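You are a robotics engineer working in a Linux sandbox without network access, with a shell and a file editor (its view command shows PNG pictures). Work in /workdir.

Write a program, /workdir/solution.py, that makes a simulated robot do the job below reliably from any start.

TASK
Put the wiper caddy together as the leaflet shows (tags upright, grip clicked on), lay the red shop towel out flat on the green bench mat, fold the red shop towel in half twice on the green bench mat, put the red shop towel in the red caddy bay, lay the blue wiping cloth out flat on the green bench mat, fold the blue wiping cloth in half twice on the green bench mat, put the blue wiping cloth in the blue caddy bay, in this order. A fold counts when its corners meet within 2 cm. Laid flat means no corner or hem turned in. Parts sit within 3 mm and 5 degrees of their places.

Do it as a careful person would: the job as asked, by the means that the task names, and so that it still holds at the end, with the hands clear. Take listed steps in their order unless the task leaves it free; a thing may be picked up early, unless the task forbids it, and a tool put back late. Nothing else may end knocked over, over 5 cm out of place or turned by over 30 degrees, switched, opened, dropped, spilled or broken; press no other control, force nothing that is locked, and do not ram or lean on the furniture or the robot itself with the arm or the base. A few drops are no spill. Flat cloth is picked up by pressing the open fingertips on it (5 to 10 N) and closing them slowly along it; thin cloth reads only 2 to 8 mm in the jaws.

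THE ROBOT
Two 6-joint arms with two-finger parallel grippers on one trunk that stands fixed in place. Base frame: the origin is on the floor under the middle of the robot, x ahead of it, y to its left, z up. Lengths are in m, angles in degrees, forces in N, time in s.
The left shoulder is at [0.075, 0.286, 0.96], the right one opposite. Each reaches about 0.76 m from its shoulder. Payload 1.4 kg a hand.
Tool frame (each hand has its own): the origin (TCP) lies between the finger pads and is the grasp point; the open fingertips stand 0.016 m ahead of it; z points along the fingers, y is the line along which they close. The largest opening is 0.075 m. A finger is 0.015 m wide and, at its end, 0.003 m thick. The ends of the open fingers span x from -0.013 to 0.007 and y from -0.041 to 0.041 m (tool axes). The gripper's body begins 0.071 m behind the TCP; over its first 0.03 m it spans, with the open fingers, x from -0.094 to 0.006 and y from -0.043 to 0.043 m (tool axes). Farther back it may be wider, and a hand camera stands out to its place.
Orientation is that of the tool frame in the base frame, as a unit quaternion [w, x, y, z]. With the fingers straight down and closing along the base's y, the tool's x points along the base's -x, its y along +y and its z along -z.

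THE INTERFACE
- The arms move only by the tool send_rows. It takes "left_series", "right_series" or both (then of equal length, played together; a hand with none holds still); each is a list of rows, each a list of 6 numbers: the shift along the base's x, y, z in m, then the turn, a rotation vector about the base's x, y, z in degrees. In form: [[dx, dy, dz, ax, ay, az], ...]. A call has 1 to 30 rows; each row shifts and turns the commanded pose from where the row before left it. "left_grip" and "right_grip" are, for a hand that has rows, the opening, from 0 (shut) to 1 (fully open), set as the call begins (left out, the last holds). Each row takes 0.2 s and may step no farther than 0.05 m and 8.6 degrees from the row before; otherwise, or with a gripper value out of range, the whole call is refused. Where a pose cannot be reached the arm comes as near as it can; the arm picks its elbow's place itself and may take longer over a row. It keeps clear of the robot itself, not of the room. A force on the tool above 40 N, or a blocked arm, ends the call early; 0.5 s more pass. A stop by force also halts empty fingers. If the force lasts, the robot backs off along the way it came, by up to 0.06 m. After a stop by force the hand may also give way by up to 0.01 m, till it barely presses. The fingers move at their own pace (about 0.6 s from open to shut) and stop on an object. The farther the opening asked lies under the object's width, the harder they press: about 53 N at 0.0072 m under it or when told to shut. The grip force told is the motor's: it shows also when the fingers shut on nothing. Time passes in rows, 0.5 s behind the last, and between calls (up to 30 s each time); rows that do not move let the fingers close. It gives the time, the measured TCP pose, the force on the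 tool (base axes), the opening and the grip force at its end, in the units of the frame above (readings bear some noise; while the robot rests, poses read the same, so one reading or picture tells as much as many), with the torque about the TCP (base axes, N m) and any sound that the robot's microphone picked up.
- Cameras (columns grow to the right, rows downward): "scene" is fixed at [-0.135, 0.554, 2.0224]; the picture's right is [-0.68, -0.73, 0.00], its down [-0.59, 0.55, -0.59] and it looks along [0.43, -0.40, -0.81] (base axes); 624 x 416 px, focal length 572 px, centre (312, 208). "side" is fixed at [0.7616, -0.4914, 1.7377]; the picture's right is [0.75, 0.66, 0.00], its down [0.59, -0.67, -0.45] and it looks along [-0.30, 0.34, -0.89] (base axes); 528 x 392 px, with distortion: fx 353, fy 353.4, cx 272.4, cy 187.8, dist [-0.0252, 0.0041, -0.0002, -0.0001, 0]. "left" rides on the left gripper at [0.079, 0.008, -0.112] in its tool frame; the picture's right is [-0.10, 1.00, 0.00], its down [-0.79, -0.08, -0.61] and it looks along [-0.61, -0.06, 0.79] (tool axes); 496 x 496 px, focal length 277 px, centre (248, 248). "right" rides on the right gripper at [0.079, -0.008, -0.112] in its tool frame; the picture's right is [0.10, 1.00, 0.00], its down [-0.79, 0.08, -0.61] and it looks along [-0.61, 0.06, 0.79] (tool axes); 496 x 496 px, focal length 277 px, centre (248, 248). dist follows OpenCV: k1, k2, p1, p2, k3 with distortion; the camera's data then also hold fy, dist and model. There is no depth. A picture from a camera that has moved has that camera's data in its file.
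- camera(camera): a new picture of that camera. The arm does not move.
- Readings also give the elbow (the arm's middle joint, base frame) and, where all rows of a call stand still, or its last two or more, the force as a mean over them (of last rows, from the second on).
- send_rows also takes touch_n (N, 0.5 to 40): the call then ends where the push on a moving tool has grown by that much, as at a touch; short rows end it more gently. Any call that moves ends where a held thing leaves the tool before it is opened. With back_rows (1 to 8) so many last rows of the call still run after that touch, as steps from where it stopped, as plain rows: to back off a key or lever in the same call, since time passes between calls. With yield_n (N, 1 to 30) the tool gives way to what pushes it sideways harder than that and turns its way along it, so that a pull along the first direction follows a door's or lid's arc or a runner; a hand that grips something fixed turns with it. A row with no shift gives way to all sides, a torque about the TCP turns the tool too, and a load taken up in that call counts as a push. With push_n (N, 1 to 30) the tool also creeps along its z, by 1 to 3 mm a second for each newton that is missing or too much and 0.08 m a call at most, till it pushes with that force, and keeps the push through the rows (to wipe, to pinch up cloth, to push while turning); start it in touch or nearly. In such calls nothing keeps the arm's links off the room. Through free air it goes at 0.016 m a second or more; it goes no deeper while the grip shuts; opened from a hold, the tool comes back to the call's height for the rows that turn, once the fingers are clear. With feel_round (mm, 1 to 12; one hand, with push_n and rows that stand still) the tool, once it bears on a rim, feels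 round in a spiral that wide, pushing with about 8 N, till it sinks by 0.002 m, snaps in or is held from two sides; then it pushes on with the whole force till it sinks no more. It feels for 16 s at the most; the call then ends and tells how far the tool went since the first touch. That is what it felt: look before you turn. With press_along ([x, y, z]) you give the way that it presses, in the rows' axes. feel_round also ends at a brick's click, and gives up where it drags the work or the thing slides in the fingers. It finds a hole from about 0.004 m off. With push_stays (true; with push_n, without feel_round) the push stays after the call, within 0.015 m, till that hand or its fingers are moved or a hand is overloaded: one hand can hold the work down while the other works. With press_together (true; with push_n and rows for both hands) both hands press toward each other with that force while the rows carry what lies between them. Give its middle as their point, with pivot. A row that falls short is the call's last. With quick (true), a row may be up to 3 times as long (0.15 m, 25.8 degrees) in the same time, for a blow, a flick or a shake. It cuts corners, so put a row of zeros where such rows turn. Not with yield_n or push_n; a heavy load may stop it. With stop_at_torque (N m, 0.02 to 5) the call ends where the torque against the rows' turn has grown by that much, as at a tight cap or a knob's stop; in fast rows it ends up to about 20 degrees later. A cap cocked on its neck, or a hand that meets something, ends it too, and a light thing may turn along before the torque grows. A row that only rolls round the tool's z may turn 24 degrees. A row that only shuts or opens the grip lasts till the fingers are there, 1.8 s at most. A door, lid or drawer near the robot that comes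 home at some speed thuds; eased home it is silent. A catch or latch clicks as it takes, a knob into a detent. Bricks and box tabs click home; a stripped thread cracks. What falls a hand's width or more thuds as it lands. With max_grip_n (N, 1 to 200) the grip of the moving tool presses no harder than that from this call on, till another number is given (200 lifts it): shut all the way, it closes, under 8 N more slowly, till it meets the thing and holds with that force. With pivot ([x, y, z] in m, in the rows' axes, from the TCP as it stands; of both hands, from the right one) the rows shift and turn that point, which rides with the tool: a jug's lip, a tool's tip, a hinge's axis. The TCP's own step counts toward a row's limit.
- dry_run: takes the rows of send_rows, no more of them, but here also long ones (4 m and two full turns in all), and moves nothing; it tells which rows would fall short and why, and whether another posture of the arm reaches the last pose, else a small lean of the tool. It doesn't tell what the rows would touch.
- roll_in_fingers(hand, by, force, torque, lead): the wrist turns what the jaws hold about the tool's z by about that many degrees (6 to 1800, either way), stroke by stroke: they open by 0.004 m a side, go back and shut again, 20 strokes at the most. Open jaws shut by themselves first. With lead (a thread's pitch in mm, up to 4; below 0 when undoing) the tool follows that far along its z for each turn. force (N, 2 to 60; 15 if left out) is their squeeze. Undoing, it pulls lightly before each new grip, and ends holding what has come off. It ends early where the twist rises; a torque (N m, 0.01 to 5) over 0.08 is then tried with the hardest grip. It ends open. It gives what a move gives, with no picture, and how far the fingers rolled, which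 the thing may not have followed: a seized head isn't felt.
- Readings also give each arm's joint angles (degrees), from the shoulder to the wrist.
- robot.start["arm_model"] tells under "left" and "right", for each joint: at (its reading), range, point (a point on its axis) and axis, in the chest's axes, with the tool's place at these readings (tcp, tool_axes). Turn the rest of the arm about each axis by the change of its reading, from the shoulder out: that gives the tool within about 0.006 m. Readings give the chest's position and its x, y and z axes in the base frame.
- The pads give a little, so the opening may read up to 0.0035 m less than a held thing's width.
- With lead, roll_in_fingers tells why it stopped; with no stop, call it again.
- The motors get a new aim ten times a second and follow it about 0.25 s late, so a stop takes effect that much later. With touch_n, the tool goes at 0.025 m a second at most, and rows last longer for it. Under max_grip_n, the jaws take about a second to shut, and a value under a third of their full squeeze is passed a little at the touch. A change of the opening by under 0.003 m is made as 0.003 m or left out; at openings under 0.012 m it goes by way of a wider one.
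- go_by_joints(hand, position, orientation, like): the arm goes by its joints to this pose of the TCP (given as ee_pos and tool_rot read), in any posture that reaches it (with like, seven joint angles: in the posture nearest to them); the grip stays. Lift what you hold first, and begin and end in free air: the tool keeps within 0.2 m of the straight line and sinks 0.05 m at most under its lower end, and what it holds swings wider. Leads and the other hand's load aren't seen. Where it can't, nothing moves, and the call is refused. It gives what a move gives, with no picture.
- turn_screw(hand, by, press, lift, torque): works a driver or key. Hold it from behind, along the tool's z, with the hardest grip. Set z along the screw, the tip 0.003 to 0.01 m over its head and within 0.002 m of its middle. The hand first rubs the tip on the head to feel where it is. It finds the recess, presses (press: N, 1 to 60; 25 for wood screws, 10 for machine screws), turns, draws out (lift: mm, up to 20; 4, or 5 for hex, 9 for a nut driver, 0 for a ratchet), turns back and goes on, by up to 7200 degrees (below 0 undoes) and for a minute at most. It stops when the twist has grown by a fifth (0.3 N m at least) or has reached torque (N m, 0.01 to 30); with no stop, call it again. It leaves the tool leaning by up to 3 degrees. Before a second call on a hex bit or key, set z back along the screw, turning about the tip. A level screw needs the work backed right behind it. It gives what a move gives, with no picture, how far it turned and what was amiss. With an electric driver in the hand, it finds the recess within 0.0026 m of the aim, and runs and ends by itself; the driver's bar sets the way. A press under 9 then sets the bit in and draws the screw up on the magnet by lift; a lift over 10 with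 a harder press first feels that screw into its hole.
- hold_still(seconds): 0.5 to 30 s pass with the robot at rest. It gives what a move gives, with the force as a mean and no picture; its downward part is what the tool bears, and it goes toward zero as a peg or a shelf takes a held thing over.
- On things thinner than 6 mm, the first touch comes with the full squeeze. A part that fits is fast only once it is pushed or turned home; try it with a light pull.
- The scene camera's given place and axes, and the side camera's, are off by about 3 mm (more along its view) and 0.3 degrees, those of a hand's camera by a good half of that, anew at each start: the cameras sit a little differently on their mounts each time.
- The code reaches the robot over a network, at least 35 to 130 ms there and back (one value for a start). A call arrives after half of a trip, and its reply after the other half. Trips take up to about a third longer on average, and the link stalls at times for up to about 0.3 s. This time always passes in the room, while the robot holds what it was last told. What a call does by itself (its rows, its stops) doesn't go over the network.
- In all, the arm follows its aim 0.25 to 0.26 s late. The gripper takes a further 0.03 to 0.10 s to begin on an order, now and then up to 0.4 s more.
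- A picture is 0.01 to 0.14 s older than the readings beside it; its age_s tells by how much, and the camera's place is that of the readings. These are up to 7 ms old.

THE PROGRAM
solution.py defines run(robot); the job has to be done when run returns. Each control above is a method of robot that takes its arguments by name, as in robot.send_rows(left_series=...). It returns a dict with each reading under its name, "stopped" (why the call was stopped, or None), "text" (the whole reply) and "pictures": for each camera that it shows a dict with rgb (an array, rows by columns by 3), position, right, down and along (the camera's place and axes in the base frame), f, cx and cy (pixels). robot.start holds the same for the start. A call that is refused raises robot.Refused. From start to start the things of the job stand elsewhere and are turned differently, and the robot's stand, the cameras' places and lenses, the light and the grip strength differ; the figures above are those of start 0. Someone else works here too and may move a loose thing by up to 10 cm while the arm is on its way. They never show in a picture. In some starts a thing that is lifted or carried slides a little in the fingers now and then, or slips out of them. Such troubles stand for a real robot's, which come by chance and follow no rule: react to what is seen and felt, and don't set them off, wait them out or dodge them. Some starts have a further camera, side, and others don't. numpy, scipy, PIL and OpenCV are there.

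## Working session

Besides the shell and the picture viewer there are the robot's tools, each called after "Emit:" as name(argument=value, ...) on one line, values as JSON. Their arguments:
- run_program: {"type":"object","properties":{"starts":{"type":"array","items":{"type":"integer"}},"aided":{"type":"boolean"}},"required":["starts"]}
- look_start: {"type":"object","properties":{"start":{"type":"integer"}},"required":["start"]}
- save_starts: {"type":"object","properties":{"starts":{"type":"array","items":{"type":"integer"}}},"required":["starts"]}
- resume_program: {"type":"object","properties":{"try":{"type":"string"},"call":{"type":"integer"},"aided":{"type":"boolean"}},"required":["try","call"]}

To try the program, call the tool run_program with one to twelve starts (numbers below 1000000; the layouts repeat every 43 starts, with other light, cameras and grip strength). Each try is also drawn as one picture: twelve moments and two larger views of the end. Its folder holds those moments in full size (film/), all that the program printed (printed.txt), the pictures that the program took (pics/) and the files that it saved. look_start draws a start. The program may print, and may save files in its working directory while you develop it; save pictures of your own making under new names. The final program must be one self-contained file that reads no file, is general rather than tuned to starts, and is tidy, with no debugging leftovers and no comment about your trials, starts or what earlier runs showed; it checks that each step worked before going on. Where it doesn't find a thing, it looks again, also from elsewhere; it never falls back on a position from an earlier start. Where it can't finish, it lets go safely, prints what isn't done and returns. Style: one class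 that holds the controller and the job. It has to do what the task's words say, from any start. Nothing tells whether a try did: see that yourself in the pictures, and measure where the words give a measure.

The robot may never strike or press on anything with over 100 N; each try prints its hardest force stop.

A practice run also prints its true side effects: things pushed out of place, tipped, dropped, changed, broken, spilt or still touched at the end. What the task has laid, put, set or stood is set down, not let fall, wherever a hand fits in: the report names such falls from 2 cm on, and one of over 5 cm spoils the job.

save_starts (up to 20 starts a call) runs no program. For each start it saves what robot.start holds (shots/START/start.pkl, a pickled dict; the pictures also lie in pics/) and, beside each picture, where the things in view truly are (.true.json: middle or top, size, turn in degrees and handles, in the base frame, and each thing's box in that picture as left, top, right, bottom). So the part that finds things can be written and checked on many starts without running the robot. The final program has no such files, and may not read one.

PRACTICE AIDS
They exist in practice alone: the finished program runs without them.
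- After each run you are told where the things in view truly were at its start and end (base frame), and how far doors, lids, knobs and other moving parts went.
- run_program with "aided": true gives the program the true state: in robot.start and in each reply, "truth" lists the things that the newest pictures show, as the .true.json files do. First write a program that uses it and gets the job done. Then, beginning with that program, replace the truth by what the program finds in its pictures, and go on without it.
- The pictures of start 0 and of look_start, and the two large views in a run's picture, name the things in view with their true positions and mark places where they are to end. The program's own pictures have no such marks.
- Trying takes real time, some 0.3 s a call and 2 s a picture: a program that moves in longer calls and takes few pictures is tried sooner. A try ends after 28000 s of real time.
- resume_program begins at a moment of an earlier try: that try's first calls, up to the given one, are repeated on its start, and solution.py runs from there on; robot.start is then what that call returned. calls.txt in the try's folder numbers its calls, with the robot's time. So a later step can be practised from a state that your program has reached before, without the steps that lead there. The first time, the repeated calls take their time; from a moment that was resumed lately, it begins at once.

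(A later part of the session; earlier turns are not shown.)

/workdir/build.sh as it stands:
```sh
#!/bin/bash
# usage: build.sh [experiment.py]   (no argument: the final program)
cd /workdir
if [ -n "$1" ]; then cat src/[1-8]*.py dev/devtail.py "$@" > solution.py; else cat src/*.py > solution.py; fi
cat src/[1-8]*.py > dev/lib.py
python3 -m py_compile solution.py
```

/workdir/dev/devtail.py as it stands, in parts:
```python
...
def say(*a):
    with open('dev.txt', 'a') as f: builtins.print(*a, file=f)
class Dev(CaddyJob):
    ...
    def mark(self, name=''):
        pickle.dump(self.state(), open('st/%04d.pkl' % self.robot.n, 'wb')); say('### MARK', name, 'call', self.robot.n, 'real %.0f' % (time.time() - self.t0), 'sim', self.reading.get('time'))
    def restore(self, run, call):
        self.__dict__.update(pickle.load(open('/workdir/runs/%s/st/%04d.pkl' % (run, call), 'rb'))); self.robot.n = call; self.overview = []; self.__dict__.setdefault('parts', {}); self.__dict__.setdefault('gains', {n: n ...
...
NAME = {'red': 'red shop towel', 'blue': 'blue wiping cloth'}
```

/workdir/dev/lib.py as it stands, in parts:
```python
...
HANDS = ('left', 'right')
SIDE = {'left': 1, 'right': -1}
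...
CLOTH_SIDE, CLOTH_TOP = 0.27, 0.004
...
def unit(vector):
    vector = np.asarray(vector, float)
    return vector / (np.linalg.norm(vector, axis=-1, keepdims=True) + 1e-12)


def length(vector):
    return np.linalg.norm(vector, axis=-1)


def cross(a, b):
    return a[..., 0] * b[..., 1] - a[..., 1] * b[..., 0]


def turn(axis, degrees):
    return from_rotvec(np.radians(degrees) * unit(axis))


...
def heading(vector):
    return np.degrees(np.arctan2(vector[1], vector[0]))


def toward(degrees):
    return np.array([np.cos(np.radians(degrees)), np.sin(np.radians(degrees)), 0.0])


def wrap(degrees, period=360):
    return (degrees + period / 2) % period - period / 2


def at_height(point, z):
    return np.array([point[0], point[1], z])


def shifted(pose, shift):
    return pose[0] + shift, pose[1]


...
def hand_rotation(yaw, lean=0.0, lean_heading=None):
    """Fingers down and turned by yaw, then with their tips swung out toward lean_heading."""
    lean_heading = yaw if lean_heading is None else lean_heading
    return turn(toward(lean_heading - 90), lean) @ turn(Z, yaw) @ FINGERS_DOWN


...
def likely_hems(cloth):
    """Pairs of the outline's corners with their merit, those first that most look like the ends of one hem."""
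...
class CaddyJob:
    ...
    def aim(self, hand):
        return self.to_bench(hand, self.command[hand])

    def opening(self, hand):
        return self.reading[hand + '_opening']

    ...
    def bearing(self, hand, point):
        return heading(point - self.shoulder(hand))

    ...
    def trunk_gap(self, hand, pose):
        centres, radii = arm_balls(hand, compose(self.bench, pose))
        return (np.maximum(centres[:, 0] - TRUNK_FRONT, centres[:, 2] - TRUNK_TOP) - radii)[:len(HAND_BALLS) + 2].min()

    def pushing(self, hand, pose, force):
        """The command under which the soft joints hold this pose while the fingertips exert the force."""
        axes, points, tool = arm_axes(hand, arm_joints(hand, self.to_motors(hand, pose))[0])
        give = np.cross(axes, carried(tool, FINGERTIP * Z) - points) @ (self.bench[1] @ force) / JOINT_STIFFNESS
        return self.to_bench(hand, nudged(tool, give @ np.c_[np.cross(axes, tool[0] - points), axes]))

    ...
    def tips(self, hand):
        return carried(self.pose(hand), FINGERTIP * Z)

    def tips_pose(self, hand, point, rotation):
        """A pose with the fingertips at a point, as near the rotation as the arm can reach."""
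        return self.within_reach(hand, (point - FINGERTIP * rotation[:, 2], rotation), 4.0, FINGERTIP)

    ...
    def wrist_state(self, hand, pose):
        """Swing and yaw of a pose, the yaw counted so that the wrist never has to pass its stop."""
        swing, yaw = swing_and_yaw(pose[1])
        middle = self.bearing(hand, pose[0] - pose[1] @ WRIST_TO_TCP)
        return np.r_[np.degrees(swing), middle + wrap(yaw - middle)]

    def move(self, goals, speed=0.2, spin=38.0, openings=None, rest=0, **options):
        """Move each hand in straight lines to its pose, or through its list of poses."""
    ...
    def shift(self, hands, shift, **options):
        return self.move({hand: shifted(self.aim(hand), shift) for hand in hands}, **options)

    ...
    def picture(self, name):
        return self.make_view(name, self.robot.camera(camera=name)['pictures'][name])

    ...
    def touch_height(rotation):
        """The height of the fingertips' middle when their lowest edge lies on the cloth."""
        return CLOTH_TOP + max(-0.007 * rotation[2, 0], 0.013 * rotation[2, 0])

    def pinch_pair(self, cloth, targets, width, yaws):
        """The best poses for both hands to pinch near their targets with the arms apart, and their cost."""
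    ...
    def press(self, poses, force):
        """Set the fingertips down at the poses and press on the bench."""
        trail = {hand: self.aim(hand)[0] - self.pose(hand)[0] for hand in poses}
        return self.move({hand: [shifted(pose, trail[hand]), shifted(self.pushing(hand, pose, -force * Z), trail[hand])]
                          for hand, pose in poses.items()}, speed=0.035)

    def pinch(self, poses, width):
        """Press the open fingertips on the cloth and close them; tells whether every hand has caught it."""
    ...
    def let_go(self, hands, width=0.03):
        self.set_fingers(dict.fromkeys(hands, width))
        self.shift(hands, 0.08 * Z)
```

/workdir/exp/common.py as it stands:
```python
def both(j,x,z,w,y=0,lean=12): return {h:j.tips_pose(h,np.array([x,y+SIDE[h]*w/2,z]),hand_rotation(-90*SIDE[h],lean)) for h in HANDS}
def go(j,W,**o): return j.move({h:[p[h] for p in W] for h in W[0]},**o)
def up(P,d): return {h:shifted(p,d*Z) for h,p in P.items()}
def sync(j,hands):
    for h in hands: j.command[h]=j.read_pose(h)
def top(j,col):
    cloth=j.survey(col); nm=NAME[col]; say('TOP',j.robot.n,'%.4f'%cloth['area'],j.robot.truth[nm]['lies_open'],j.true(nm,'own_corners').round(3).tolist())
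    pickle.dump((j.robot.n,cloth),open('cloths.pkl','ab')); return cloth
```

View /workdir/v/a.png

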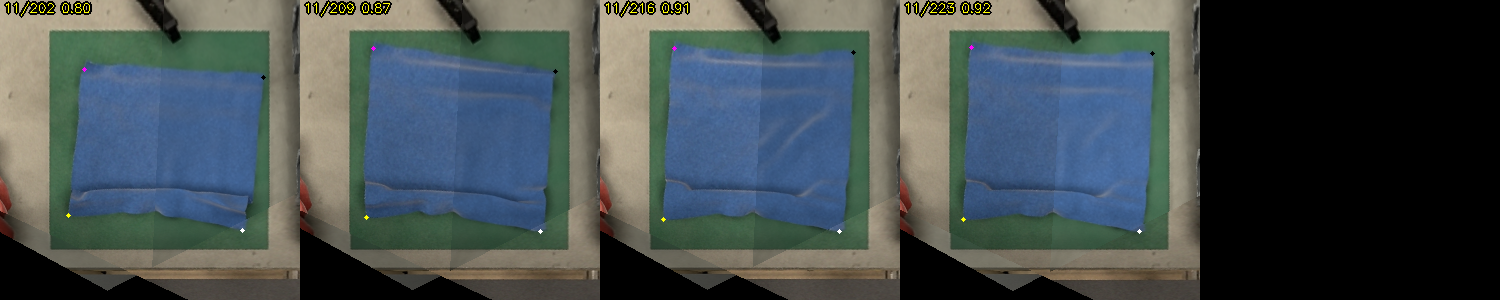

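```bash
cd /workdir && cat > exp/e13.py <<'E'
def tips4(cloth):
    """extreme points: far-left, near-left, near-right, far-right"""
    o=cloth['outline']; a=wrap(cv2.minAreaRect(o.astype(np.float32))[2],90)
    D=[toward(a+45+90*k)[:2] for k in range(4)]
    return [o[(o@d).argmax()] for d in D],D
def tip_pose(j,h,p):
    b=j.bearing(h,at_height(p,0))
    for off in (0,20,-20,40,-40,60,-60):
        pose=j.tips_pose(h,at_height(p,CLOTH_TOP),hand_rotation(b+off)); pose=shifted(pose,(j.touch_height(pose[1])-CLOTH_TOP)*Z)
        if j.trunk_gap(h,pose)>0.03: return pose
    return pose
def drag(j,spots,goals,force=2.5,mu=1.0):
    P={h:tip_pose(j,h,spots[h]) for h in spots}; G={h:tip_pose(j,h,goals[h]) for h in spots}; way={h:unit(at_height(goals[h]-spots[h],0)) for h in P}
    j.move({h:[shifted(p,0.1*Z),shifted(p,0.016*Z)] for h,p in P.items()},openings=dict.fromkeys(P,0.0))
    trail={h:j.aim(h)[0]-j.pose(h)[0] for h in P}
    j.press(P,force)
    j.move({h:shifted(j.pushing(h,G[h],force*(mu*way[h]-Z)),trail[h]) for h in P},speed=0.06)
    left={h:min(0.02,(G[h][0]-j.pose(h)[0])@way[h]) for h in P}
    if max(left.values())>0.003: j.move({h:shifted(j.aim(h),max(0,left[h])*way[h]) for h in P},speed=0.04)
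    j.move({h:[shifted(j.pose(h),z*Z) for z in (0.012,0.06)] for h in P},speed=0.12)
def lay(j,cloth,H=0.018,W=0.036,roll=25,extra=0.008,zt=0.022):
    best=None
    fresh=lambda c: 0.45 if any(length(c['point']-p)<0.07 for p in j.held) else 1
    hems=sorted([(m*fresh(a)*fresh(b),a,b) for m,a,b in likely_hems(cloth)],key=lambda t:-t[0])
    for score,a,b in hems[:5]:
        if best and score<best[0]: break
        for l,r in ((a,b),(b,a)):
            if abs(wrap(heading(l['point']-r['point'])-90))>100: continue
            u=unit(r['point']-l['point']); n=np.array([-u[1],u[0]]); n*=np.sign(n@(cloth['middle']-l['point']))
            T={h:c['point']+0.018*c['inward']+(W/2+H-0.013)*n for h,c in (('left',l),('right',r))}
            P,cost=j.pinch_pair(cloth,T,W,{'left':heading(u),'right':heading(-u)})
            if P and (best is None or score/(1+0.1*cost)>best[0]): best=(score/(1+0.1*cost),P,l,r,cost,np.sign(cross(n,u)))
    if best is None: say('NO PAIR'); return None
    _,P,l,r,cost,way=best
    pickle.dump((j.robot.n,P),open('plans.pkl','ab'))
    ok=j.pinch(P,W); say('PINCH2',ok,[j.opening(h) for h in HANDS])
    if not ok:
        j.shift(HANDS,-0.022*Z,speed=0.06); j.let_go(HANDS,W); return False
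    line=j.tips('left')-j.tips('right'); w=min(length(line),0.3); rot=wrap(90-heading(line))
    yaws={h:np.clip(j.wrist_state(h,P[h])[3]+rot,-28*SIDE[h]-85,-28*SIDE[h]+85) for h in HANDS}
    def one(h,x,z,w,roll):
        p=np.array([x*way,0.005+SIDE[h]*w/2+max(0,length(line)-0.25)/2,z])
        for lean in range(10 if abs(yaws[h])>60 and yaws[h]*SIDE[h]<0 else 0,-31,-5):
            pose=j.tips_pose(h,p,turn(Y,-roll*way)@hand_rotation(yaws[h],lean))
            if j.trunk_gap(h,pose)>0.035: break
        return pose
    def B(x,z,roll=0): return {h:one(h,x,z,w,roll) for h in HANDS}
    L=CLOTH_SIDE-W-H
    go(j,[{h:shifted(j.aim(h),0.08*Z) for h in HANDS},B(-0.08,L+0.07)])
    for k in range(5):
        w+=0.025; go(j,[B(-0.08,L+0.07)],speed=0.1); got=length(j.tips('left')-j.tips('right')); say('WIDTH',w,got)
        if w-got>0.015 or w>0.3: break
    w=got+0.012
    xt=-CLOTH_SIDE/2+L-0.45*(H+zt); xe=xt-H-extra
    go(j,[B(-0.15,L+0.06),B(-0.15,L+0.02),B(-0.10,L-0.02),B(xt-0.03,H+zt+0.015),B(xt,H+zt,roll/2)],speed=0.18)
    go(j,[B(xe,0.01,roll)],speed=0.06)
    for h in HANDS: j.picture(h)
    w=got; go(j,[B(xe,0.01,roll)],openings=dict.fromkeys(HANDS,0.024),rest=1)
    go(j,[B(xe-0.03,0.04,roll),B(xe-0.03,0.1,roll/2)])
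    j.held=[np.array([way*0.11,s*0.12]) for s in (1,-1)]
    return way
def unroll(j,cloth,way):
    C,D=tips4(cloth); (a,b),(c,d)=((0,3),(1,2))[::int(way)]
    u=unit(C[c]-C[d]); n=way*np.array([u[1],-u[0]]); m=(C[c]+C[d])/2+(CLOTH_SIDE+0.003)*n
    S={'left':C[a]-0.014*D[a],'right':C[b]-0.014*D[b]}
    drag(j,S,{'left':m+(CLOTH_SIDE/2+0.008)*u-0.014*D[a],'right':m-(CLOTH_SIDE/2+0.008)*u-0.014*D[b]})
E
cat > exp/r.py <<'E'
def run(robot):
    j=Dev(robot); j.restore('016_start11',199); col='blue'; j.nm=NAME[col]
    cloth=top(j,col); way=-1
    for k in range(3):
        unroll(j,cloth,way); cloth=top(j,col)
        way=lay(j,cloth); cloth=top(j,col); j.mark('s')
    unroll(j,cloth,way); cloth=top(j,col)
E
./build.sh exp/common.py exp/e13.py exp/r.py; cat > dev/last.sh <<'E'
cd /workdir; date; R=$(ls runs | tail -1); cut -c1-${2:-200} runs/$R/dev.txt | grep -E "${1:-TOP|PINCH|>>}"; tail -5 runs/$R/printed.txt; cd dev; python3 tops.py ${R%_*} ${3:-0.0015} ${4:-5} ${R#*start}
E
```

```text
(no output)
```

Emit:
resume_program(try="016_start11", call=199, aided=true)

```text
start 11: the program ran to its end; ended at 458 s after 83 calls; force stops 0; side effects: none; picture: runs/021_start11/film.png
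truly, at the start (base frame, m): divider middle [0.337, -0.658, 0.788], turned -2.0 degrees; red tag middle [0.47, -0.605, 0.781], turned 0.0 degrees; blue tag middle [0.666, -0.546, 0.781], turned 14.0 degrees; carry grip middle [0.558, -0.149, 0.754], turned 38.0 degrees; red shop towel middle [0.29, 0.139, 0.758], its own corners [[0.323, 0.156, 0.741], [0.377, 0.097, 0.752], [0.219, 0.121, 0.741], [0.235, 0.208, 0.741]], 25% lying open; green bench mat top [0.375, -0.15, 0.742], turned -90.0 degrees; red caddy bay top [0.318, -0.455, 0.744], turned -90.0 degrees; blue wiping cloth middle [0.537, 0.19, 0.759], its own corners [[0.464, 0.213, 0.741], [0.496, 0.116, 0.742], [0.506, 0.188, 0.773], [0.559, 0.326, 0.741]], 30% lying open; blue caddy bay top [0.512, -0.455, 0.744], turned -90.0 degrees; divider stand middle [0.337, -0.658, 0.753], turned -2.0 degrees; wiper caddy middle [0.415, -0.451, 0.765], turned -90.0 degrees; first tag stand middle [0.47, -0.605, 0.753], turned 0.0 degrees
truly, at the end (base frame, m): divider middle [0.337, -0.658, 0.788], turned -2.0 degrees; red tag middle [0.47, -0.605, 0.781], turned 0.0 degrees; blue tag middle [0.666, -0.546, 0.781], turned 14.0 degrees; carry grip middle [0.558, -0.149, 0.754], turned 38.0 degrees; red shop towel middle [0.29, 0.139, 0.758], its own corners [[0.323, 0.156, 0.741], [0.377, 0.097, 0.752], [0.219, 0.121, 0.741], [0.235, 0.208, 0.741]], 25% lying open; green bench mat top [0.375, -0.15, 0.742], turned -90.0 degrees; red caddy bay top [0.315, -0.464, 0.744], turned -88.0 degrees; blue wiping cloth middle [0.393, -0.142, 0.747], its own corners [[0.266, -0.023, 0.743], [0.298, -0.287, 0.757], [0.551, -0.245, 0.745], [0.493, 0.01, 0.755]], 88% lying open; blue caddy bay top [0.509, -0.458, 0.744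], turned -88.0 degrees; wiper caddy middle [0.412, -0.457, 0.765], turned -88.0 degrees
```

```bash
bash /workdir/dev/last.sh
```

```text
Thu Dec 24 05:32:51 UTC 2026
TOP 202 0.0598 0.8 [[-0.114, 0.136, 0.004], [-0.137, -0.125, 0.007], [0.093, -0.157, 0.009], [0.105, 0.112, 0.02]]
205 drag 17r 10s t=326 | l [-129.3, 120.8, 21.8] e[41.3, -12.3, 8.5] F[3.2, -0.3, 4.0] op 0.0/40 | r [-123.4, -128.8, 20.5] e[19.5, 11.0, 5.4] F[1.5, 0.8, 2.4] op 0.0/40  STOP None
    >> ["left hand out of reach, approached as far as the arm can: row 13 (row 13: the arm would meet the robot's body; short by 0.004 m and 4.0 degrees)"]
206 drag 3r 3s t=327 | l [-129.4, 120.8, 21.7] e[19.9, -1.9, -0.4] F[2.5, -1.0, 5.2] op 0.0/39 | r [-127.1, -132.8, 20.7] e[16.0, 9.1, 5.3] F[1.0, 0.5, 1.6] op 0.0/39  STOP None
    >> ["left hand out of reach, approached as far as the arm can: row 1 (row 1: the arm would meet the robot's body; short by 0.007 m and 0.0 degrees)"]
207 drag 3r 3s t=328 | l [-138.9, 125.8, 22.8] e[-10.9, 3.6, -58.9] F[1.7, -2.4, 1.2] op 0.0/40 | r [-127.1, -134.5, 34.0] e[-0.2, -1.5, -47.1] F[0.6, 0.5, -0.3] op 0.0/40  STOP None
    >> ["left hand out of reach, approached as far as the arm can: row 1 (row 1: the arm would meet the robot's body; short by 0.003 m and 0.0 degrees)"]
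TOP 210 0.0642 0.86 [[-0.151, 0.136, 0.003], [-0.143, -0.126, 0.008], [0.093, -0.157, 0.009], [0.105, 0.112, 0.02]]
214 pinch 2r 4s t=344 | l [64.0, 115.3, 30.8] e[-11.3, 8.8, -10.3] F[-0.4, -0.3, -0.8] op 0.0/23  STOP stopped in row 2 (left hand): the held thing left the tool; the commanded pose is now the measure
    >> ['stopped in row 2 (left hand): the held thing left the tool; the commanded pose is now the measured one']
PINCH2 True [0.0032, 0.0023]
TOP 229 0.0535 0.72 [[-0.102, 0.132, 0.003], [-0.074, -0.131, 0.003], [0.079, -0.129, 0.003], [0.081, 0.131, 0.003]]
TOP 237 0.0522 0.73 [[-0.103, 0.117, 0.003], [-0.07, -0.132, 0.008], [0.126, -0.127, 0.003], [0.081, 0.132, 0.003]]
PINCH2 True [0.0022, 0.0023]
TOP 252 0.0459 0.63 [[-0.044, 0.123, 0.003], [-0.089, -0.123, 0.004], [0.101, -0.147, 0.003], [0.1, 0.115, 0.016]]
255 drag 11r 7s t=414 | l [-118.4, 111.4, 20.4] e[52.9, -18.0, 11.9] F[3.5, -0.3, 4.1] op 0.0/39 | r [-136.7, -141.1, 19.0] e[6.3, 8.8, 4.0] F[1.4, 1.7, 1.9] op 0.0/39  STOP None
    >> ["left hand out of reach, approached as far as the arm can: row 9 (row 9: the arm would meet the robot's body; short by 0.006 m and 3.0 degrees)"]
256 drag 3r 2s t=415 | l [-118.5, 111.5, 20.3] e[20.0, -1.5, -0.4] F[3.5, -1.1, 3.9] op 0.0/39 | r [-138.1, -143.6, 19.0] e[5.1, 6.3, 4.0] F[-0.2, 1.0, 0.6] op 0.0/39  STOP None
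    >> ["left hand out of reach, approached as far as the arm can: row 1 (row 1: the arm would meet the robot's body; short by 0.006 m and 0.0 degrees)"]
TOP 260 0.0528 0.72 [[-0.046, 0.124, 0.003], [-0.121, -0.129, 0.005], [0.1, -0.146, 0.003], [0.1, 0.116, 0.014]]
PINCH2 True [0.002, 0.0029]
TOP 275 0.0460 0.66 [[-0.107, 0.133, 0.003], [-0.092, -0.123, 0.003], [0.064, -0.131, 0.003], [0.048, 0.129, 0.024]]
TOP 282 0.0651 0.88 [[-0.109, 0.127, 0.003], [-0.077, -0.137, 0.017], [0.176, -0.095, 0.005], [0.118, 0.16, 0.015]]
```

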